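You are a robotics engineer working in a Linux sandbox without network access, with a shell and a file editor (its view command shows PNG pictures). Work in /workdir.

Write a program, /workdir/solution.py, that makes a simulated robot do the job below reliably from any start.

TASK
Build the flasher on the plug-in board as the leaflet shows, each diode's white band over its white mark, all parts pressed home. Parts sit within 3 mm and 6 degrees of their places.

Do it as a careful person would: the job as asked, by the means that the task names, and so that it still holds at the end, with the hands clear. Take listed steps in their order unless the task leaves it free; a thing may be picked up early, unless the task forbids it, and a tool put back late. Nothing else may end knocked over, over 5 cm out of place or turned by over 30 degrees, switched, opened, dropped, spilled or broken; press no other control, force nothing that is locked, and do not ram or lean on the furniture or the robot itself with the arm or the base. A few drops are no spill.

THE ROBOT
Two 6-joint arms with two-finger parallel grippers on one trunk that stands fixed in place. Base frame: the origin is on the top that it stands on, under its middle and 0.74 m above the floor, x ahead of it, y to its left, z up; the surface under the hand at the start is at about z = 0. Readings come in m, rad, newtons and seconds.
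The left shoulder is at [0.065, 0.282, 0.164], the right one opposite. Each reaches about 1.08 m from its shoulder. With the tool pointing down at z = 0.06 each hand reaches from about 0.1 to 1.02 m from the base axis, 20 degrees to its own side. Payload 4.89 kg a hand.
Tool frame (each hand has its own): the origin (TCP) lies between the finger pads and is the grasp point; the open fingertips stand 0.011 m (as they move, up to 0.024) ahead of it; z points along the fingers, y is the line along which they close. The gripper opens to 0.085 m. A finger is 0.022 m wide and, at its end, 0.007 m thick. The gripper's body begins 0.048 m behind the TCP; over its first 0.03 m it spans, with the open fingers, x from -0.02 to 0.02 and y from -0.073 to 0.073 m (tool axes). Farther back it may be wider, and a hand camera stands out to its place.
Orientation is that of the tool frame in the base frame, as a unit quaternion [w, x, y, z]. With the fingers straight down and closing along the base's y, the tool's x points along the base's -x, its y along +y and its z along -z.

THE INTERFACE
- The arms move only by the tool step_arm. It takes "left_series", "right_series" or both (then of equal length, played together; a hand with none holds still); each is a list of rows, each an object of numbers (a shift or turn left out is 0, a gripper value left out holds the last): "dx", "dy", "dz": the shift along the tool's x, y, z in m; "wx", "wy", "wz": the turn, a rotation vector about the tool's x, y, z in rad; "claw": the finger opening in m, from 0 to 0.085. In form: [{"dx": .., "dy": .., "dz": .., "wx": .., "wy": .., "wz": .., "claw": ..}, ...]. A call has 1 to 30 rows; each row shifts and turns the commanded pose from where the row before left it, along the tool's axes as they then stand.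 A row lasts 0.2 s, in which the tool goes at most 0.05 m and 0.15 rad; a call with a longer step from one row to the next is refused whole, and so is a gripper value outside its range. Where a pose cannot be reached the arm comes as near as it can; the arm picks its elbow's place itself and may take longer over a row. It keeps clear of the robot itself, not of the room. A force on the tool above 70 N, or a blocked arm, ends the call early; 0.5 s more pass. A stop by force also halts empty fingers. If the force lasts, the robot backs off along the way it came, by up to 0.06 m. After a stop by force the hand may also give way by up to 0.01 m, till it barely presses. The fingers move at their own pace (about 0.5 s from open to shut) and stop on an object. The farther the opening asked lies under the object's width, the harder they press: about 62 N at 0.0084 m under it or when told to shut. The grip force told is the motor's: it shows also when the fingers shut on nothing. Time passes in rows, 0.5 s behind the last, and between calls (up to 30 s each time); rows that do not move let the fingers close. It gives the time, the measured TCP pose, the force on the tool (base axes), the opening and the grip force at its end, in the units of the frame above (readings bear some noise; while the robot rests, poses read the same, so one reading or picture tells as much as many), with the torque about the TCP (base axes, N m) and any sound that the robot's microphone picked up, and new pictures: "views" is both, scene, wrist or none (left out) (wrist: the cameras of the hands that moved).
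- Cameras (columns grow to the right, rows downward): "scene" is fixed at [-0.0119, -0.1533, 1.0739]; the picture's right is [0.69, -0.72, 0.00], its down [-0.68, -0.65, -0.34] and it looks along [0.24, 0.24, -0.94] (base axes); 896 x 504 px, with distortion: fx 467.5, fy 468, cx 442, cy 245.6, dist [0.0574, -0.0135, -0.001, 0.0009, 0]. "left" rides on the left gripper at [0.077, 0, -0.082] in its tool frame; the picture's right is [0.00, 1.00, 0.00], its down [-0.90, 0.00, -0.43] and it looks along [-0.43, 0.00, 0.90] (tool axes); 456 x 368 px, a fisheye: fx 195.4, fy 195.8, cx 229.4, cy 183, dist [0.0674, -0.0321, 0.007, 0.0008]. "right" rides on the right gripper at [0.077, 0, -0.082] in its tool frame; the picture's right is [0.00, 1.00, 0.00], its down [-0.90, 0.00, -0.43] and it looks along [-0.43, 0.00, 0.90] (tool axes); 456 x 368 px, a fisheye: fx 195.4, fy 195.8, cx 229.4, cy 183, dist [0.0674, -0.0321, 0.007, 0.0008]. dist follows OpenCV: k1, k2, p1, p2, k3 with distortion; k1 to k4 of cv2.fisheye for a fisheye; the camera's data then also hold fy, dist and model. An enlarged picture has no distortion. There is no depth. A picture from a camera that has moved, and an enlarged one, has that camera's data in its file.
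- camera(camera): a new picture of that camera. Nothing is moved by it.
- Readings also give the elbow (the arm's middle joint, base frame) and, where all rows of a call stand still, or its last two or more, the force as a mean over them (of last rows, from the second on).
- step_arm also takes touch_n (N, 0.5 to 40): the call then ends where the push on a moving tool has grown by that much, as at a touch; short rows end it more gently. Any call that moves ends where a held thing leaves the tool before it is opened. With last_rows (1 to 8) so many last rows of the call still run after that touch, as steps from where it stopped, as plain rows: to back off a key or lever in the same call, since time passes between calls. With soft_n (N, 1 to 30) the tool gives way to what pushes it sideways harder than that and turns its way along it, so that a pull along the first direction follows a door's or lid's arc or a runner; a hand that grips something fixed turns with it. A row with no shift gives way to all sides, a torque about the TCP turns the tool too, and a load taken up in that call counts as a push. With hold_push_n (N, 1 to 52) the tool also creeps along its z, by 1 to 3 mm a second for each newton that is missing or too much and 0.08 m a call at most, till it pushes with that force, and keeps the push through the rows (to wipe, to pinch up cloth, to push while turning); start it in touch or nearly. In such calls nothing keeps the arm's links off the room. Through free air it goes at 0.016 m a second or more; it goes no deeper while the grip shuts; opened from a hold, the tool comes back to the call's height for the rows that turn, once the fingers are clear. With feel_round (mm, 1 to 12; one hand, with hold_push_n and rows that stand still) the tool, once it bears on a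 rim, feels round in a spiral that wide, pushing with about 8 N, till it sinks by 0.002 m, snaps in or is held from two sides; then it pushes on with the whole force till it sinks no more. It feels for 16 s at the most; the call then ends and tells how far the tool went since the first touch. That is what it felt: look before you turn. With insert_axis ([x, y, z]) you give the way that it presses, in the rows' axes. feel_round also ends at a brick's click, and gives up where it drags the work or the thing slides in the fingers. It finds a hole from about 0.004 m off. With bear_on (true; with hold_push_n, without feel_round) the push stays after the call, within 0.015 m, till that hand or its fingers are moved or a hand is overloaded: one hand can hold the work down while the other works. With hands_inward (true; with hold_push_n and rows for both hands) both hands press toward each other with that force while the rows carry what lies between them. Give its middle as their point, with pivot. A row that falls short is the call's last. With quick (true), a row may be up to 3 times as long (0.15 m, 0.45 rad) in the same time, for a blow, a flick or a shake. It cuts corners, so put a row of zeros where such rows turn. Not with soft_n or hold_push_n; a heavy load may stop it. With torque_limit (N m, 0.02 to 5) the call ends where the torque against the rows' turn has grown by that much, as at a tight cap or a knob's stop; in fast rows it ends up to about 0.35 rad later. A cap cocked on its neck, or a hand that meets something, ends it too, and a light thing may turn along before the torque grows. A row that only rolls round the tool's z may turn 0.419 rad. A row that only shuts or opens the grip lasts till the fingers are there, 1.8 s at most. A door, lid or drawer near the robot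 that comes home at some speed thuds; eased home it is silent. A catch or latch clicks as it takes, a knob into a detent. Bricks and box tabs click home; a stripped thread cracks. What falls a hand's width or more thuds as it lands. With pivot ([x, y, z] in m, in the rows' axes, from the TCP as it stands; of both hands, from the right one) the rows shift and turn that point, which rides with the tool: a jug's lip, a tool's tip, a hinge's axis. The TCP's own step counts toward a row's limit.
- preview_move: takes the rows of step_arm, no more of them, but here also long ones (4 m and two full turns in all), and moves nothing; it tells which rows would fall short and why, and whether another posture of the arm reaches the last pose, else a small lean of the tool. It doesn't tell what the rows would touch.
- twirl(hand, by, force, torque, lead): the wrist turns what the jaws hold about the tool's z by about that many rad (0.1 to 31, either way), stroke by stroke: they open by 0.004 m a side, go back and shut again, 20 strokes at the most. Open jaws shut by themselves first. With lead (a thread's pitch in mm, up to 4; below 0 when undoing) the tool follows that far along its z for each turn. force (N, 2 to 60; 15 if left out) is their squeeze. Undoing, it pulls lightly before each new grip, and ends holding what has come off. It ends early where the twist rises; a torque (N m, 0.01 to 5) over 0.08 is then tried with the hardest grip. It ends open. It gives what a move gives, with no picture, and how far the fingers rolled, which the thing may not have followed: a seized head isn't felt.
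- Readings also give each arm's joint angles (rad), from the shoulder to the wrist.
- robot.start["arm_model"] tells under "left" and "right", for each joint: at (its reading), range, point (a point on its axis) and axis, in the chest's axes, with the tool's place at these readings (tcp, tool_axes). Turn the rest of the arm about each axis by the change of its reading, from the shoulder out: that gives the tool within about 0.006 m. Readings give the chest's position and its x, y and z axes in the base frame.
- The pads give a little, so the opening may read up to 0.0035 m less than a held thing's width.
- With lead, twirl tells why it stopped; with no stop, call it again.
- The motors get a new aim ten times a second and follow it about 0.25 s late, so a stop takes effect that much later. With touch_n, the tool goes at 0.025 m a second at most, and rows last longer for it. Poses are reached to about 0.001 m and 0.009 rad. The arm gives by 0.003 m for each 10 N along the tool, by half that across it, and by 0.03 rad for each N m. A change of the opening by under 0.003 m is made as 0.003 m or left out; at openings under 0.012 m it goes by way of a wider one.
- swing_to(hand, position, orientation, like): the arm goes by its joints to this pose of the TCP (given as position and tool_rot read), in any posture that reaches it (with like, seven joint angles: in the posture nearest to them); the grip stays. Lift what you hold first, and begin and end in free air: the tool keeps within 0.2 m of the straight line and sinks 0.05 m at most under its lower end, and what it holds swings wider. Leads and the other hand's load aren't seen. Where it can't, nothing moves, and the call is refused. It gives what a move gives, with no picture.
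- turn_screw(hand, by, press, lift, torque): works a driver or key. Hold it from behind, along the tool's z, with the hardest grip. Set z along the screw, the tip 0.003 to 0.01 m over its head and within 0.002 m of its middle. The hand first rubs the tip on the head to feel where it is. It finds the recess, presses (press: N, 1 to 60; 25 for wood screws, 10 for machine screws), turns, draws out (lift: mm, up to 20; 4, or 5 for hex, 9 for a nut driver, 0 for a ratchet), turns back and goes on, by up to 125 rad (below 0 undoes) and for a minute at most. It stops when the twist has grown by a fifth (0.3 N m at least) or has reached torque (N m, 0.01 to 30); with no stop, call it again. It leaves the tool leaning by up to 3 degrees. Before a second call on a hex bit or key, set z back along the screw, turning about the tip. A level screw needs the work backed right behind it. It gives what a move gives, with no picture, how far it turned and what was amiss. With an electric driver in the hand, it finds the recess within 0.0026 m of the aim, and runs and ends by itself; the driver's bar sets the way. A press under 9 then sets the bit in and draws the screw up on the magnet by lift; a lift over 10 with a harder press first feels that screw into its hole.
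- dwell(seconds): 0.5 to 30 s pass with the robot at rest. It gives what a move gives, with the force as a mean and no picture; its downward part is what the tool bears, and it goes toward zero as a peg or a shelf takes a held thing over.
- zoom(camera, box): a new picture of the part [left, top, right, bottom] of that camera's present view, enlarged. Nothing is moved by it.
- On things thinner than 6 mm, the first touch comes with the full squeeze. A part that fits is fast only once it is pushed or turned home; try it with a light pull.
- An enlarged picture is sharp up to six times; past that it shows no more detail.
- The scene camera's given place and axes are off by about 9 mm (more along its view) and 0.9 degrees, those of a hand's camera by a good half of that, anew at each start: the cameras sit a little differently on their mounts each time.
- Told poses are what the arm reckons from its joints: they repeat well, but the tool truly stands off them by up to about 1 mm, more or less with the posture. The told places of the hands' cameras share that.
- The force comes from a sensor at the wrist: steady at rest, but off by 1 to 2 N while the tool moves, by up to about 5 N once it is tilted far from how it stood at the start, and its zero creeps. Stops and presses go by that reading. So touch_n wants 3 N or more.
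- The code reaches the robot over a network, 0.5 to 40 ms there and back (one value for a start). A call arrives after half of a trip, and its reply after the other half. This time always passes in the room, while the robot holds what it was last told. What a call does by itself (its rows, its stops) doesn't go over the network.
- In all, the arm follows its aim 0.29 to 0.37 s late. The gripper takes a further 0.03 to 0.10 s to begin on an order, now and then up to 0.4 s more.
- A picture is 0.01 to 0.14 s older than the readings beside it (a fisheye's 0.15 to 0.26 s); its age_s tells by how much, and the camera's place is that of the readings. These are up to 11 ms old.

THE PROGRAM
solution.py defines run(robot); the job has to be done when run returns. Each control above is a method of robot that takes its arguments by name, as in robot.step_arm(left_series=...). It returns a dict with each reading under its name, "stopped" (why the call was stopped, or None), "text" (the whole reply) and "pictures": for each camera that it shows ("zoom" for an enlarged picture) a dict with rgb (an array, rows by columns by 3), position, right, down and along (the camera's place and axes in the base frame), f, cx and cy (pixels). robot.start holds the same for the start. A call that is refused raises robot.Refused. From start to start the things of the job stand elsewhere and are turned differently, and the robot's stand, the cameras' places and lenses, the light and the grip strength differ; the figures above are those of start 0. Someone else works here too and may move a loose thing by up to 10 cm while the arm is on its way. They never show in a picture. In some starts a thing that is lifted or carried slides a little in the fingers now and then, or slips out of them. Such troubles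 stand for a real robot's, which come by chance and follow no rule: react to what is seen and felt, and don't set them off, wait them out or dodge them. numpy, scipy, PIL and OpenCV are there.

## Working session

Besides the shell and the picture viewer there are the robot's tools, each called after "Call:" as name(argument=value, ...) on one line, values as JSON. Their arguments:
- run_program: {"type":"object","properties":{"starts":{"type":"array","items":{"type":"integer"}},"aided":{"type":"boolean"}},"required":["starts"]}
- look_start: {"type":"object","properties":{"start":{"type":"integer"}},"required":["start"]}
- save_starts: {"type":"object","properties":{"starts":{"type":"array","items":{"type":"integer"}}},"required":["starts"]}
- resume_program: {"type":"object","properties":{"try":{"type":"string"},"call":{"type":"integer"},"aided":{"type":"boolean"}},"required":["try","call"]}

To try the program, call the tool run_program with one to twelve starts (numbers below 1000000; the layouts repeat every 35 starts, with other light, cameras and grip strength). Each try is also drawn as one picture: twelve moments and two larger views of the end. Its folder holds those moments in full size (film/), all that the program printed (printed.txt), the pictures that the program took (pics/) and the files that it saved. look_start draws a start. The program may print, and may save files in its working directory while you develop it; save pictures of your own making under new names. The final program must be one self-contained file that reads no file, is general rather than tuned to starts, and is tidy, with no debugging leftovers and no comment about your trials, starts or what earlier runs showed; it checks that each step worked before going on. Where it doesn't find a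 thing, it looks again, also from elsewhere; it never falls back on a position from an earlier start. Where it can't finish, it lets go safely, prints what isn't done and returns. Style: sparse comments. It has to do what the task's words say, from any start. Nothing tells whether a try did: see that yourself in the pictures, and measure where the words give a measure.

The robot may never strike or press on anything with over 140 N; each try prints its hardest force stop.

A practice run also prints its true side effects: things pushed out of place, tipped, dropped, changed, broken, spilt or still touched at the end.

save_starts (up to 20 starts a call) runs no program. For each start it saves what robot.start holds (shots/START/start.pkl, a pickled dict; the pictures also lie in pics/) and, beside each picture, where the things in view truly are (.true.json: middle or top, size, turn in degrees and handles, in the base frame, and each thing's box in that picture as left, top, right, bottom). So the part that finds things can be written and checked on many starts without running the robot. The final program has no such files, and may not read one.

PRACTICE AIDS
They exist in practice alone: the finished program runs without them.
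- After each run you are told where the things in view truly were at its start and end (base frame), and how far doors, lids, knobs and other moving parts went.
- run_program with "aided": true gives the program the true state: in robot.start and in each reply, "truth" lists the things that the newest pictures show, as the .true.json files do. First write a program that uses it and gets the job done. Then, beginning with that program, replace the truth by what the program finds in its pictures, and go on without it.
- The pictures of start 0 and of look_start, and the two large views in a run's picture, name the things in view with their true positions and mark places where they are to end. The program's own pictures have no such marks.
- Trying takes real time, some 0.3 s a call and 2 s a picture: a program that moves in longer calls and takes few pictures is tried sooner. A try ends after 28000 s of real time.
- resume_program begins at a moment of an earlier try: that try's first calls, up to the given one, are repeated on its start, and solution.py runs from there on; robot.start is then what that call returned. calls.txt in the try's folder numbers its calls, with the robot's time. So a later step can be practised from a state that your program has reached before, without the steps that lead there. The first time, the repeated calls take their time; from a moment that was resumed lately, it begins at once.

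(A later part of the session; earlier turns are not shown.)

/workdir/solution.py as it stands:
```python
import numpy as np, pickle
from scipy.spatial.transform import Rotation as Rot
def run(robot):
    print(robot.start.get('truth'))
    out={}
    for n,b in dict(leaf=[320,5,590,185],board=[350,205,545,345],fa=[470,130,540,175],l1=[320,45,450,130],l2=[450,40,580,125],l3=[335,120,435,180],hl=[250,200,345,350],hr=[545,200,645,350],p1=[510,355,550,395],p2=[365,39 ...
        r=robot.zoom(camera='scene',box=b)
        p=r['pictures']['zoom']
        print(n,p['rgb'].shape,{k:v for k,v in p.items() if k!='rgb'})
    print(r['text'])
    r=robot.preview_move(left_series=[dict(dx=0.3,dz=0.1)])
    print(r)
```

```bash
cd /workdir; ls runs/004_start28 runs/004_start28/pics; cut -c1-600 runs/004_start28/printed.txt | sed -n 2,6p; cat runs/004_start28/calls.txt | head -5; cat > m.py <<'E'
import sys,cv2,numpy as np
# usage: m.py out cols size files...
out=sys.argv[1]; cols=int(sys.argv[2]); S=int(sys.argv[3]); ims=[]
for f in sys.argv[4:]:
    im=cv2.imread(f); k=S/max(im.shape[:2]); im=cv2.resize(im,None,fx=k,fy=k,interpolation=cv2.INTER_AREA if k<1 else cv2.INTER_CUBIC); cv2.putText(im,f.split('/')[-1][:-4],(3,14),0,0.5,(0,0,255),1); ims.append(im)
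H=max(i.shape[0] for i in ims); W=max(i.shape[1] for i in ims); rows=(len(ims)+cols-1)//cols
M=np.zeros((rows*H,cols*W,3),np.uint8)
for i,im in enumerate(ims): M[i//cols*H:i//cols*H+im.shape[0],i%cols*W:i%cols*W+im.shape[1]]=im
cv2.imwrite(out,M)
E
cd runs/004_start28/pics; Z=($(ls *zoom*.png)); python3 /workdir/m.py /workdir/v/a.png 2 900 ${Z[1]} ${Z[2]} ${Z[3]} ${Z[4]}; python3 /workdir/m.py /workdir/v/b.png 4 400 ${Z[@]:6}
```

```text
runs/004_start28:
calls.txt
film
film.png
pics
printed.txt
solution.py

runs/004_start28/pics:
000_left.json
000_left.png
000_right.json
000_right.png
000_scene.json
000_scene.png
001_zoom.json
001_zoom.png
002_zoom.json
002_zoom.png
003_zoom.json
003_zoom.png
004_zoom.json
004_zoom.png
005_zoom.json
005_zoom.png
006_zoom.json
006_zoom.png
007_zoom.json
007_zoom.png
008_zoom.json
008_zoom.png
009_zoom.json
009_zoom.png
010_zoom.json
010_zoom.png
011_zoom.json
011_zoom.png
012_zoom.json
012_zoom.png
013_zoom.json
013_zoom.png
014_zoom.json
014_zoom.png
leaf (506, 896, 3) {'position': array([-0.0944,  0.0021,  1.0517]), 'right': array([-0.009, -1.   ,  0.   ]), 'down': array([-0.916 ,  0.0082, -0.4012]), 'along': array([ 0.4012, -0.0036, -0.916 ]), 'f': 1814.6, 'cx': 411.4, 'cy': 676.6, 'age_s': 0.118}
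board (506, 896, 3) {'position': array([-0.0944,  0.0021,  1.0517]), 'right': array([-0.009, -1.   ,  0.   ]), 'down': array([-0.916 ,  0.0082, -0.4012]), 'along': array([ 0.4012, -0.0036, -0.916 ]), 'f': 2311.1, 'cx': 428.2, 'cy': 146.5, 'age_s': 0.115}
fa (506, 896, 3) {'position': array([-0.0944,  0.0021,  1.0517]), 'right': array([-0.009, -1.   ,  0.   ]), 'down': array([-0.916 ,  0.0082, -0.4012]), 'along': array([ 0.4012, -0.0036, -0.916 ]), 'f': 7211.8, 'cx': -261.6, 'cy': 1299.9, 'age_s': 0.121}
l1 (506, 896, 3) {'position': array([-0.0944,  0.0021,  1.0517]), 'right': array([-0.009, -1.   ,  0.   ]), 'down': array([-0.916 ,  0.0082, -0.4012]), 'along': array([ 0.4012, -0.0036, -0.916 ]), 'f': 3840.6, 'cx': 789.4, 'cy': 1196.9, 'age_s': 0.108}
l2 (506, 896, 3) {'position': array([-0.0944,  0.0021,  1.0517]), 'right': array([-0.009, -1.   ,  0.   ]), 'down': array([-0.916 ,  0.0082, -0.4012]), 'along': array([ 0.4012, -0.0036, -0.916 ]), 'f': 3837.0, 'cx': 12.0, 'cy': 1225.1, 'age_s': 0.095}
1 0.0 s zoom
2 0.1 s zoom
3 0.1 s zoom
4 0.1 s zoom
5 0.1 s zoom
```

View /workdir/v/a.png

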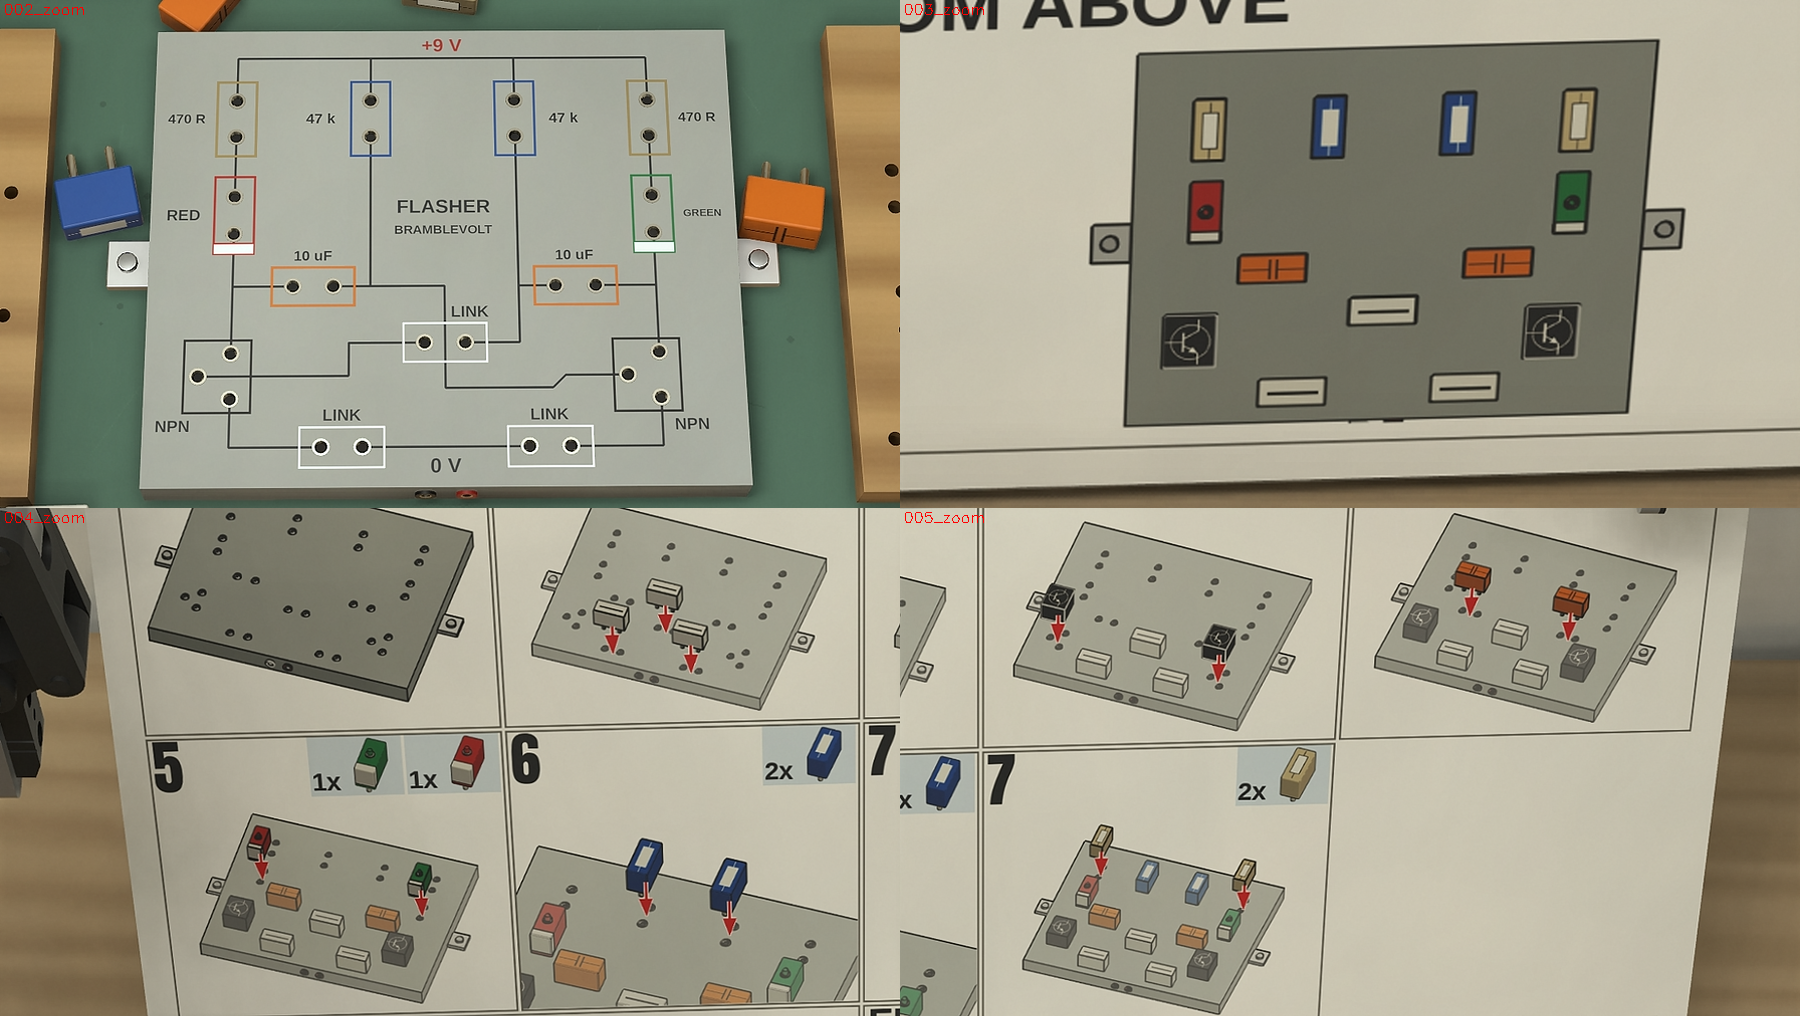

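View /workdir/v/b.png

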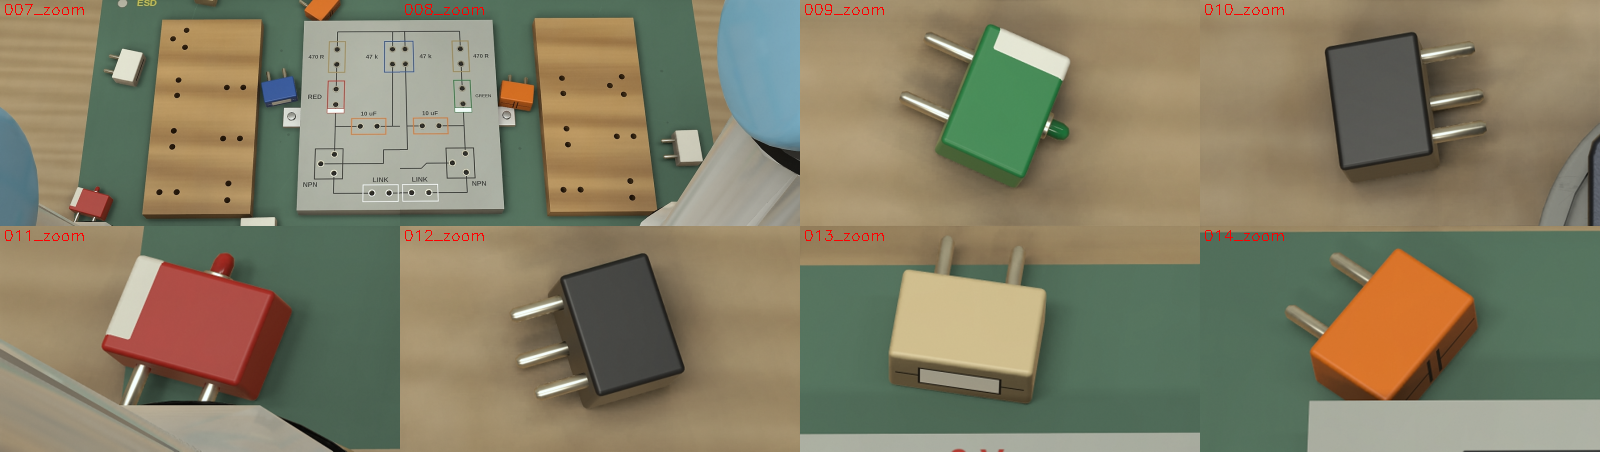

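```bash
cd /workdir; cat > truth.py <<'E'
import json,pickle,numpy as np
def things(s):
    t={}
    for c in ('scene','left','right'):
        for th in json.load(open(f'/workdir/shots/{s}/pics/000_{c}.true.json'))['things']:
            t[(th['name'],tuple(th['centre']))]=th
    return list(t.values())
def start(s): return pickle.load(open(f'/workdir/shots/{s}/start.pkl','rb'))
E
python3 - <<'E'
from truth import *
for s in range(35):
    T=things(s); d=start(s)
    parts=[t for t in T if t['size'][2] in (0.041,0.042)]
    H=[(t['centre'][:2],t['yaw']) for t in T if t['name']=='parts holder']
    L=[(t['centre'][:2],t['yaw']) for t in T if t['name']=='flasher leaflet']
    print(s,len(parts),'H',H,'L',L,'bases',d['arm_model']['left']['point'][0][:2],d['arm_model']['right']['point'][0][:2],d['chest position'][2])
    o=[]
    for t in parts:
        c=np.array(t['centre']); db=min(np.hypot(c[0]-.06,c[1]-.42),np.hypot(c[0]-.06,c[1]+.42))
        odd=abs(t['tilt']-90)>2 or t['centre'][2] not in (0.009,0.015)
        if odd: o.append(f"{t['name'].split()[0]} z{c[2]} tilt{t['tilt']} {t['foot_top_z']}")
        if db<0.2: o.append(f"[base {db:.3f} {c[:2]}]")
        if np.hypot(c[0]+0.01,c[1])<0.12: o.append(f"[pole {c[:2]}]")
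    print('     ','; '.join(o))
E
```

```text
0 13 H [([0.23, 0.24], -90.0), ([0.23, -0.26], -90.0)] L [([0.544, -0.017], -87.0)] bases [0.06, 0.42] [0.06, -0.42] 0.1639
      [base 0.140 [0.186 0.359]]; [pole [0.072 0.085]]; beige z0.021 tilt0 [0.0, 0.041]
1 13 H [([0.32, 0.213], -95.0), ([0.357, -0.318], -90.0)] L [([0.646, -0.138], -96.0)] bases [0.06, 0.42] [0.06, -0.42] 0.1642
      [base 0.190 [ 0.053 -0.23 ]]
2 13 H [([0.334, -0.212], -90.0), ([0.33, 0.29], -90.0)] L [([0.624, -0.022], -92.0)] bases [0.06, 0.42] [0.06, -0.42] 0.1641
      [base 0.176 [0.235 0.404]]; black z0.017 tilt90 [0.0, 0.034]; [base 0.161 [ 0.198 -0.337]]
3 13 H [([0.28, -0.26], -90.0)] L [([0.583, -0.031], -88.0)] bases [0.06, 0.42] [0.06, -0.42] 0.164
      [base 0.150 [0.19  0.346]]; [base 0.140 [ 0.103 -0.287]]; [pole [ 0.066 -0.071]]
4 13 H [([0.33, 0.09], -90.0)] L [([0.658, 0.307], -88.0)] bases [0.06, 0.42] [0.06, -0.42] 0.1638
      [base 0.138 [0.144 0.53 ]]; [base 0.141 [0.179 0.344]]; [base 0.196 [0.1   0.612]]
5 13 H [([0.33, 0.24], -90.0), ([0.33, -0.26], -90.0)] L [([0.656, 0.013], -87.0)] bases [0.06, 0.42] [0.06, -0.42] 0.1641
      [base 0.168 [0.172 0.295]]; [base 0.178 [ 0.074 -0.243]]; green z0.021 tilt0 [0.0, 0.043]; [base 0.125 [ 0.179 -0.383]]
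6 13 H [([0.33, 0.29], -90.0), ([0.33, -0.21], -90.0)] L [([0.641, 0.076], -88.0)] bases [0.06, 0.42] [0.06, -0.42] 0.1641
      [base 0.173 [0.231 0.397]]; blue z0.021 tilt180 [0.0, 0.041]; [pole [0.096 0.043]]; [base 0.137 [ 0.139 -0.308]]; [base 0.179 [ 0.225 -0.351]]
7 13 H [([0.33, -0.31], -90.0)] L [([0.66, -0.116], -89.0)] bases [0.06, 0.42] [0.06, -0.42] 0.1641
      [pole [ 0.096 -0.023]]; [base 0.146 [ 0.163 -0.317]]
8 13 H [([0.33, 0.29], -90.0), ([0.33, -0.21], -90.0)] L [([0.648, 0.117], -90.0)] bases [0.06, 0.42] [0.06, -0.42] 0.164
      [base 0.146 [0.17  0.324]]; [base 0.139 [ 0.067 -0.281]]
9 12 H [([0.323, 0.295], -93.0), ([0.33, -0.21], -90.0)] L [([0.646, 0.061], -93.0)] bases [0.06, 0.42] [0.06, -0.42] 0.1638
      black z0.019 tilt101 [0.0, 0.037]; [base 0.167 [ 0.168 -0.293]]
10 13 H [([0.33, -0.31], -90.0)] L [([0.643, -0.143], -97.0)] bases [0.06, 0.42] [0.06, -0.42] 0.164
      blue z0.013 tilt103 [0.0, 0.027]
11 13 H [([0.33, -0.26], -90.0), ([0.33, 0.24], -90.0)] L [([0.644, -0.117], -94.0)] bases [0.06, 0.42] [0.06, -0.42] 0.1641
      [base 0.179 [0.223 0.347]]; orange z0.01 tilt92 [0.0, 0.019]; [pole [0.089 0.05 ]]
12 13 H [([0.33, 0.19], -90.0)] L [([0.583, -0.184], -93.0)] bases [0.06, 0.42] [0.06, -0.42] 0.1641
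      [base 0.173 [ 0.063 -0.247]]
13 13 H [([0.33, 0.29], -90.0), ([0.33, -0.21], -90.0)] L [([0.636, -0.011], -86.0)] bases [0.06, 0.42] [0.06, -0.42] 0.1639
      [base 0.192 [0.252 0.429]]; [pole [0.076 0.067]]; [base 0.199 [0.182 0.263]]; black z0.018 tilt90 [0.0, 0.036]
14 13 H [([0.337, -0.204], -91.0), ([0.33, 0.29], -90.0)] L [([0.649, 0.004], -88.0)] bases [0.06, 0.42] [0.06, -0.42] 0.1642
      [base 0.141 [0.04 0.28]]; white z0.013 tilt93 [0.0, 0.026]; [pole [0.08  0.066]]; black z0.016 tilt92 [0.0, 0.031]
15 13 H [([0.28, 0.24], -90.0), ([0.28, -0.26], -90.0)] L [([0.564, -0.09], -101.0)] bases [0.06, 0.42] [0.06, -0.42] 0.1639
      [base 0.191 [0.069 0.229]]; [pole [ 0.107 -0.001]]; green z0.013 tilt103 [0.0, 0.027]; [base 0.190 [ 0.243 -0.369]]
16 13 H [([0.33, -0.16], -90.0), ([0.33, 0.34], -90.0)] L [([0.634, 0.024], -88.0)] bases [0.06, 0.42] [0.06, -0.42] 0.164
      [base 0.181 [0.234 0.471]]; green z0.028 tilt0 [0.007, 0.05]
17 13 H [([0.33, -0.21], -90.0), ([0.33, 0.29], -90.0)] L [([0.637, 0.128], -90.0)] bases [0.06, 0.42] [0.06, -0.42] 0.164
      [pole [0.068 0.085]]; [base 0.142 [0.089 0.281]]
18 13 H [([0.33, 0.19], -90.0), ([0.315, -0.309], -88.0)] L [([0.658, -0.091], -88.0)] bases [0.06, 0.42] [0.06, -0.42] 0.164
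      [base 0.195 [0.189 0.274]]; [base 0.192 [0.23  0.331]]; orange z0.013 tilt98 [0.0, 0.025]; black z0.026 tilt0 [0.005, 0.046]
19 13 H [([0.33, -0.21], -90.0), ([0.33, 0.29], -90.0)] L [([0.647, -0.036], -83.0)] bases [0.06, 0.42] [0.06, -0.42] 0.164
      [base 0.169 [0.062 0.251]]; [base 0.131 [0.188 0.394]]; [base 0.184 [ 0.236 -0.368]]
20 13 H [([0.23, 0.24], -90.0)] L [([0.527, -0.1], -93.0)] bases [0.06, 0.42] [0.06, -0.42] 0.1641
      orange z0.021 tilt0 [0.0, 0.041]; [pole [0.078 0.014]]; [pole [ 0.064 -0.089]]; [base 0.171 [-0.026 -0.272]]; [base 0.161 [ 0.22  -0.402]]
21 12 H [([0.33, 0.24], -90.0), ([0.33, -0.26], -90.0)] L [([0.635, -0.081], -93.0)] bases [0.06, 0.42] [0.06, -0.42] 0.164
      [base 0.193 [0.137 0.243]]
22 13 H [] L [([0.642, 0.023], -89.0)] bases [0.06, 0.42] [0.06, -0.42] 0.1639
      [base 0.185 [0.245 0.419]]; orange z0.019 tilt90 [0.0, 0.038]; [base 0.160 [0.056 0.26 ]]; [base 0.185 [ 0.076 -0.236]]; [base 0.186 [ 0.223 -0.331]]
23 13 H [([0.28, 0.19], -90.0)] L [([0.585, -0.062], -91.0)] bases [0.06, 0.42] [0.06, -0.42] 0.1639
      beige z0.016 tilt55 [-0.009, 0.04]; [pole [ 0.105 -0.004]]; black z0.016 tilt92 [0.0, 0.031]
24 13 H [([0.33, 0.29], -90.0), ([0.33, -0.21], -90.0)] L [([0.652, 0.01], -94.0)] bases [0.06, 0.42] [0.06, -0.42] 0.1641
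      [base 0.182 [0.24  0.394]]; black z0.016 tilt92 [0.0, 0.031]
25 13 H [([0.33, -0.21], -90.0)] L [([0.632, 0.088], -98.0)] bases [0.06, 0.42] [0.06, -0.42] 0.1641
      [base 0.166 [0.117 0.264]]; [base 0.140 [ 0.109 -0.289]]
26 13 H [([0.33, -0.21], -90.0), ([0.342, 0.278], -88.0)] L [([0.644, 0.038], -94.0)] bases [0.06, 0.42] [0.06, -0.42] 0.1638
      [base 0.196 [0.248 0.364]]; [base 0.129 [0.156 0.334]]; [base 0.142 [0.2   0.397]]
27 13 H [([0.33, 0.29], -90.0), ([0.33, -0.21], -90.0)] L [([0.632, 0.001], -82.0)] bases [0.06, 0.42] [0.06, -0.42] 0.164
      [base 0.175 [0.073 0.245]]; orange z0.015 tilt108 [0.0, 0.03]; [base 0.144 [ 0.153 -0.31 ]]
28 13 H [([0.28, 0.24], -90.0), ([0.28, -0.26], -90.0)] L [([0.581, -0.024], -88.0)] bases [0.06, 0.42] [0.06, -0.42] 0.164
      [base 0.125 [0.17  0.361]]; [pole [0.048 0.086]]; orange z0.01 tilt76 [-0.003, 0.024]; [base 0.154 [ 0.051 -0.266]]; [base 0.188 [ 0.238 -0.358]]
29 13 H [([0.33, -0.31], -90.0), ([0.33, 0.19], -90.0)] L [([0.646, -0.091], -96.0)] bases [0.06, 0.42] [0.06, -0.42] 0.1641
      [pole [0.109 0.006]]; [base 0.188 [0.154 0.257]]; [base 0.167 [ 0.227 -0.425]]
30 13 H [([0.33, 0.24], -90.0), ([0.33, -0.26], -90.0)] L [([0.642, -0.032], -91.0)] bases [0.06, 0.42] [0.06, -0.42] 0.1639
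      red z0.021 tilt0 [0.0, 0.043]; [base 0.198 [ 0.115 -0.23 ]]
31 13 H [([0.33, 0.24], -90.0), ([0.33, -0.26], -90.0)] L [([0.656, -0.041], -89.0)] bases [0.06, 0.42] [0.06, -0.42] 0.1641
      [base 0.151 [0.172 0.319]]; blue z0.026 tilt0 [0.005, 0.046]; [base 0.175 [ 0.098 -0.249]]
32 13 H [([0.33, 0.14], -90.0), ([0.312, -0.38], -91.0)] L [([0.628, -0.177], -92.0)] bases [0.06, 0.42] [0.06, -0.42] 0.164
      [pole [0.08  0.053]]; [base 0.164 [ 0.204 -0.498]]; [base 0.117 [ 0.074 -0.304]]
33 13 H [([0.33, 0.19], -90.0), ([0.33, -0.31], -90.0)] L [([0.639, -0.015], -97.0)] bases [0.06, 0.42] [0.06, -0.42] 0.1641
      [pole [ 0.098 -0.042]]; [base 0.145 [ 0.09  -0.278]]
34 13 H [([0.33, 0.19], -90.0), ([0.323, -0.325], -86.0)] L [([0.632, 0.015], -96.0)] bases [0.06, 0.42] [0.06, -0.42] 0.1641
      [base 0.125 [ 0.164 -0.351]]; [base 0.179 [ 0.088 -0.243]]
```

```bash
cd /workdir
cat > base.py <<'E'
import time
import numpy as np, pickle, os, sys, cv2
from scipy.spatial.transform import Rotation as Rot

def pose_of(r,h):
    q=r[h+'_tool_rot']; T=np.eye(4); T[:3,:3]=Rot.from_quat([q[1],q[2],q[3],q[0]]).as_matrix(); T[:3,3]=r[h+'_position']; return T
def mk(p,R):
    T=np.eye(4); T[:3,:3]=R; T[:3,3]=p; return T
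DOWN=np.diag([-1.,1,-1])
def rz(a): return Rot.from_euler('z',a,degrees=True).as_matrix()
def ry(a): return Rot.from_euler('y',a,degrees=True).as_matrix()
def rx(a): return Rot.from_euler('x',a,degrees=True).as_matrix()
def rows_to(A,B,ds=0.04,da=0.12,n=None):
    rv=Rot.from_matrix(A[:3,:3].T@B[:3,:3]).as_rotvec(); d=B[:3,3]-A[:3,3]
    n=n or int(max(1,np.ceil(np.linalg.norm(d)/ds),np.ceil(np.linalg.norm(rv)/da)))
    rows=[]; R=A[:3,:3]
    for i in range(n):
        t=R.T@d/n; w=rv/n
        rows.append(dict(dx=t[0],dy=t[1],dz=t[2],wx=w[0],wy=w[1],wz=w[2])); R=R@Rot.from_rotvec(w).as_matrix()
    return [{k:float(v) for k,v in r.items()} for r in rows]
class B:
    def __init__(s,robot): s.robot=robot; s.r=robot.start; s.log=[]
    def T(s,h): return pose_of(s.r,h)
    def go(s,h,T,claw=None,ds=0.04,da=0.12,**k):
        rows=rows_to(s.T(h),T,ds,da)
        if claw is not None: rows[0]['claw']=claw
        for i in range(0,len(rows),30):
            t0=time.time(); s.r=s.robot.step_arm(**{h+'_series':rows[i:i+30]},**k)
        e=np.linalg.inv(T)@s.T(h)
        print('go',h,len(rows),'t',s.r['time_s'],'real %.1f'%(time.time()-t0),'err',np.round(e[:3,3]*1e3,1),np.round(Rot.from_matrix(e[:3,:3]).as_rotvec(),3),s.r['stopped'],s.r[h+'_joint angles'],s.r[h+'_force'])
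        return s.r
    def shot(s,cam,box=None,name=''):
        t0=time.time()
        r=s.robot.camera(camera=cam) if box is None else s.robot.zoom(camera=cam,box=box)
        p=r['pictures']['zoom' if box else cam]; p=dict(p); p['T']={h:s.T(h) for h in ('left','right')}; p['cam']=cam; p['name']=name; p['box']=box; p['q']={h:s.r[h+'_joint angles'] for h in ('left','right')}
        p['truth']=r.get('truth')
        s.log.append(p); print('shot',cam,box,p['rgb'].shape,p['f'],p['cx'],p['cy'],'real %.1f'%(time.time()-t0)); return p
    def save(s): pickle.dump(s.log,open('log.pkl','wb'))
E
cat base.py > solution.py; cat >> solution.py <<'E'
def run(robot):
    print(os.getcwd(),os.listdir('.'),os.cpu_count(),sys.version)
    b=B(robot)
    b.go('right',mk([0.35,-0.3,0.3],DOWN))
    print(b.r['text'])
    b.go('left',mk([0.35,0.1,0.25],DOWN))
    b.go('left',mk([0.35,0.0,0.15],DOWN))
    b.shot('left')
    b.shot('left',[76,0,380,245]); b.shot('left',[152,60,304,184]);b.shot('left',[190,90,266,152]); b.shot('left',[0,0,456,368])
    b.shot('left',[0,60,152,184]);b.shot('left',[152,200,304,324]); b.shot('left',[152,0,304,50])
    b.go('left',mk([0.30,0.0,0.15],rz(-90)@DOWN))
    b.shot('left');b.shot('left',[76,0,380,245]); b.shot('scene')
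    b.go('left',mk([0.3,0.0,0.15],rz(90)@DOWN))
    b.shot('left');b.shot('left',[76,0,380,245]); b.shot('scene')
    b.save()
E
```

```text
(no output)
```

Call:
run_program(starts=[28])

```text
start 28: the program ran to its end; ended at 15 s after 19 calls; force stops 0; side effects: none; picture: runs/005_start28/film.png
truly, at the start (base frame, m): white link plug middle [0.138, 0.172, 0.009], turned 91.0 degrees; beige resistor middle [0.446, 0.257, 0.009], turned 79.0 degrees; red diode middle [0.17, 0.361, 0.009], turned -16.0 degrees; orange capacitor middle [0.423, 0.116, 0.009], turned -36.0 degrees; blue resistor middle [0.317, 0.158, 0.009], turned -64.0 degrees; white link plug middle [0.343, 0.342, 0.009], turned -13.0 degrees; black transistor middle [0.048, 0.086, 0.015], turned -81.0 degrees; orange capacitor middle [0.309, -0.175, 0.01], turned -100.0 degrees; blue resistor middle [0.051, -0.266, 0.009], turned -48.0 degrees; green diode middle [0.113, -0.141, 0.009], turned 65.0 degrees; white link plug middle [0.238, -0.358, 0.009], turned 2.0 degrees; beige resistor middle [0.437, -0.012, 0.009], turned -9.0 degrees; black transistor middle [0.044, -0.143, 0.015], turned 105.0 degrees; flasher leaflet middle [0.581, -0.024, 0.133], turned -88.0 degrees; parts holder middle [0.28, 0.24, 0.01], turned -90.0 degrees; parts holder middle [0.28, -0.26, 0.01], turned -90.0 degrees
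truly, at the end (base frame, m): white link plug middle [0.138, 0.172, 0.009], turned 91.0 degrees; beige resistor middle [0.446, 0.257, 0.009], turned 79.0 degrees; red diode middle [0.17, 0.361, 0.009], turned -16.0 degrees; orange capacitor middle [0.423, 0.116, 0.009], turned -36.0 degrees; blue resistor middle [0.317, 0.158, 0.009], turned -64.0 degrees; white link plug middle [0.343, 0.342, 0.009], turned -13.0 degrees; black transistor middle [0.048, 0.086, 0.015], turned -81.0 degrees; orange capacitor middle [0.309, -0.175, 0.01], turned -100.0 degrees; blue resistor middle [0.051, -0.266, 0.009], turned -48.0 degrees; green diode middle [0.113, -0.141, 0.009], turned 65.0 degrees; white link plug middle [0.238, -0.358, 0.009], turned 2.0 degrees; beige resistor middle [0.437, -0.012, 0.009], turned -9.0 degrees; black transistor middle [0.044, -0.143, 0.015], turned 105.0 degrees; parts holder middle [0.28, 0.24, 0.01], turned -90.0 degrees; flasher leaflet middle [0.581, -0.024, 0.133], turned -88.0 degrees; parts holder middle [0.28, -0.26, 0.01], turned -90.0 degrees
link', 'solution.py', 'printed.txt', 'pics'] 2 3.13.15 (main, Aug  5 2026, 12:25:43) [GCC 15.3.0]
go right 7 t 2.1 real 1.2 err [-0.5 -0.4  0.5] [-0.002 -0.004  0.   ] None [-0.051, -0.513, 0.0, 2.066, 1.557, 1.569, -0.051] [0.4, -0.2, 0.1]
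time_s: 2.1
left_position: [0.5056, 0.2435, 0.2477]
left_tool_rot: [0.0, 0.0, 1.0, 0.001]
left_force: [0.1, -0.1, 0.0]
left_wrist_torque: [0.01, 0.01, 0.0]
left_gripper_width: 0.0853
left_gripper_force: 0.0
left_joint angles: [0.094, -0.045, 0.0, 1.871, 1.826, 1.573, 0.094]
left_elbow: [0.04, 0.415, 0.5889]
right_position: [0.3505, -0.3004, 0.2995]
right_tool_rot: [0.002, 0.0, 1.0, 0.001]
right_force: [0.4, -0.2, 0.1]
right_wrist_torque: [0.02, 0.07, -0.01]
right_gripper_width: 0.0853
right_gripper_force: 0.0
right_joint angles: [-0.051, -0.513, 0.0, 2.066, 1.557, 1.569, -0.051]
right_elbow: [-0.1482, -0.402, 0.5339]
right joints allow a turn about the tool's z of: [2.967, -2.967]
chest position: [0.0002, -0.0001, 0.164]
chest axes: [[1.0, -0.0001, 0.0], [0.0001, 1.0, 0.0], [0.0, 0.0, 1.0]]
go left 6 t 4.0 real 1.0 err [ 0.2  0.1 -0.1] [-0.002 -0.004  0.   ] None [0.522, -0.168, 0.0, 1.972, 1.806, 1.574, 0.52] [0.1, 0.1, 0.2]
go left 4 t 5.5 real 0.8 err [ 0.4 -0.1  0.1] [0.    0.002 0.   ] None [0.7, 0.122, 0.0, 1.967, 2.087, 1.569, 0.7] [-0.1, -0.4, 0.2]
shot left None (368, 456, 3) 195.4 229.4 183.0 real 0.8
shot left [76, 0, 380, 245] (456, 456, 3) 106.3 227.8 227.8 real 0.4
shot left [152, 60, 304, 184] (456, 456, 3) 494.5 232.5 410.9 real 0.4
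shot left [190, 90, 266, 152] (456, 456, 3) 1087.2 236.4 593.3 real 0.4
shot left [0, 0, 456, 368] (456, 456, 3) 106.3 227.8 227.8 real 0.4
shot left [0, 60, 152, 184] (456, 456, 3) 211.8 454.0 454.0 real 0.4
shot left [152, 200, 304, 324] (456, 456, 3) 472.2 232.5 -4.2 real 0.3
shot left [152, 0, 304, 50] (456, 456, 3) 405.0 232.5 660.7 real 0.3
go left 14 t 9.1 real 1.9 err [-0.1 -0.2  0.2] [ 0.001 -0.001 -0.003] None [0.77, 0.059, 0.0, 2.035, 2.094, 1.569, -0.799] [0.3, -0.5, 0.0]
shot left None (368, 456, 3) 195.4 229.4 183.0 real 0.6
shot left [76, 0, 380, 245] (456, 456, 3) 106.3 227.8 227.8 real 0.4
shot scene None (504, 896, 3) 638.9 442.0 245.6 real 1.0
go left 27 t 15.3 real 3.3 err [ 0.1 -0.2  0.2] [0.    0.003 0.006] None [0.77, 0.059, 0.0, 2.037, 2.098, 1.569, 2.335] [0.0, -0.1, 0.4]
shot left None (368, 456, 3) 195.4 229.4 183.0 real 1.1
shot left [76, 0, 380, 245] (456, 456, 3) 106.3 227.8 227.8 real 0.4
shot scene None (504, 896, 3) 638.9 442.0 245.6 real 1.0
```

```bash
cd /workdir; R=$(ls -d runs/*|tail -1); ls $R $R/pics; cat $R/printed.txt
```

```text
runs/005_start28:
calls.txt
film
film.png
log.pkl
pics
printed.txt
solution.py

runs/005_start28/pics:
000_left.json
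000_left.png
000_right.json
000_right.png
000_scene.json
000_scene.png
005_left.json
005_left.png
006_zoom.json
006_zoom.png
007_zoom.json
007_zoom.png
008_zoom.json
008_zoom.png
009_zoom.json
009_zoom.png
010_zoom.json
010_zoom.png
011_zoom.json
011_zoom.png
012_zoom.json
012_zoom.png
014_left.json
014_left.png
015_zoom.json
015_zoom.png
016_scene.json
016_scene.png
019_left.json
019_left.png
020_zoom.json
020_zoom.png
021_scene.json
021_scene.png
/workdir/runs/005_start28 ['.link', 'solution.py', 'printed.txt', 'pics'] 2 3.13.15 (main, Aug  5 2026, 12:25:43) [GCC 15.3.0]
go right 7 t 2.1 real 1.2 err [-0.5 -0.4  0.5] [-0.002 -0.004  0.   ] None [-0.051, -0.513, 0.0, 2.066, 1.557, 1.569, -0.051] [0.4, -0.2, 0.1]
time_s: 2.1
left_position: [0.5056, 0.2435, 0.2477]
left_tool_rot: [0.0, 0.0, 1.0, 0.001]
left_force: [0.1, -0.1, 0.0]
left_wrist_torque: [0.01, 0.01, 0.0]
left_gripper_width: 0.0853
left_gripper_force: 0.0
left_joint angles: [0.094, -0.045, 0.0, 1.871, 1.826, 1.573, 0.094]
left_elbow: [0.04, 0.415, 0.5889]
right_position: [0.3505, -0.3004, 0.2995]
right_tool_rot: [0.002, 0.0, 1.0, 0.001]
right_force: [0.4, -0.2, 0.1]
right_wrist_torque: [0.02, 0.07, -0.01]
right_gripper_width: 0.0853
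right_gripper_force: 0.0
right_joint angles: [-0.051, -0.513, 0.0, 2.066, 1.557, 1.569, -0.051]
right_elbow: [-0.1482, -0.402, 0.5339]
right joints allow a turn about the tool's z of: [2.967, -2.967]
chest position: [0.0002, -0.0001, 0.164]
chest axes: [[1.0, -0.0001, 0.0], [0.0001, 1.0, 0.0], [0.0, 0.0, 1.0]]
go left 6 t 4.0 real 1.0 err [ 0.2  0.1 -0.1] [-0.002 -0.004  0.   ] None [0.522, -0.168, 0.0, 1.972, 1.806, 1.574, 0.52] [0.1, 0.1, 0.2]
go left 4 t 5.5 real 0.8 err [ 0.4 -0.1  0.1] [0.    0.002 0.   ] None [0.7, 0.122, 0.0, 1.967, 2.087, 1.569, 0.7] [-0.1, -0.4, 0.2]
shot left None (368, 456, 3) 195.4 229.4 183.0 real 0.8
shot left [76, 0, 380, 245] (456, 456, 3) 106.3 227.8 227.8 real 0.4
shot left [152, 60, 304, 184] (456, 456, 3) 494.5 232.5 410.9 real 0.4
shot left [190, 90, 266, 152] (456, 456, 3) 1087.2 236.4 593.3 real 0.4
shot left [0, 0, 456, 368] (456, 456, 3) 106.3 227.8 227.8 real 0.4
shot left [0, 60, 152, 184] (456, 456, 3) 211.8 454.0 454.0 real 0.4
shot left [152, 200, 304, 324] (456, 456, 3) 472.2 232.5 -4.2 real 0.3
shot left [152, 0, 304, 50] (456, 456, 3) 405.0 232.5 660.7 real 0.3
go left 14 t 9.1 real 1.9 err [-0.1 -0.2  0.2] [ 0.001 -0.001 -0.003] None [0.77, 0.059, 0.0, 2.035, 2.094, 1.569, -0.799] [0.3, -0.5, 0.0]
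shot left None (368, 456, 3) 195.4 229.4 183.0 real 0.6
shot left [76, 0, 380, 245] (456, 456, 3) 106.3 227.8 227.8 real 0.4
shot scene None (504, 896, 3) 638.9 442.0 245.6 real 1.0
go left 27 t 15.3 real 3.3 err [ 0.1 -0.2  0.2] [0.    0.003 0.006] None [0.77, 0.059, 0.0, 2.037, 2.098, 1.569, 2.335] [0.0, -0.1, 0.4]
shot left None (368, 456, 3) 195.4 229.4 183.0 real 1.1
shot left [76, 0, 380, 245] (456, 456, 3) 106.3 227.8 227.8 real 0.4
shot scene None (504, 896, 3) 638.9 442.0 245.6 real 1.0
```

```bash
cd /workdir/runs/005_start28/pics; python3 /workdir/m.py /workdir/v/a.png 4 456 005_left.png 006_zoom.png 007_zoom.png 008_zoom.png 010_zoom.png 011_zoom.png 014_left.png 019_left.png;  python3 /workdir/m.py /workdir/v/b.png 2 896 016_scene.png 021_scene.png; cat 007_zoom.json 005_left.json
```

```text
{"position": [0.2723, 0.0003, 0.2309], "right": [-0.0002, 1.0, -0.0011], "down": [0.9035, 0.0006, 0.4286], "along": [0.4286, -0.0009, -0.9035], "f": 494.5, "cx": 232.5, "cy": 410.9, "age_s": 0.196}{"position": [0.2723, 0.0002, 0.2309], "right": [-0.0002, 1.0, -0.0005], "down": [0.9036, 0.0004, 0.4284], "along": [0.4284, -0.0004, -0.9036], "f": 195.4, "cx": 229.4, "cy": 183.0, "fy": 195.8, "dist": [0.0674, -0.0321, 0.007, 0.0008], "model": "fisheye", "age_s": 0.189}
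```

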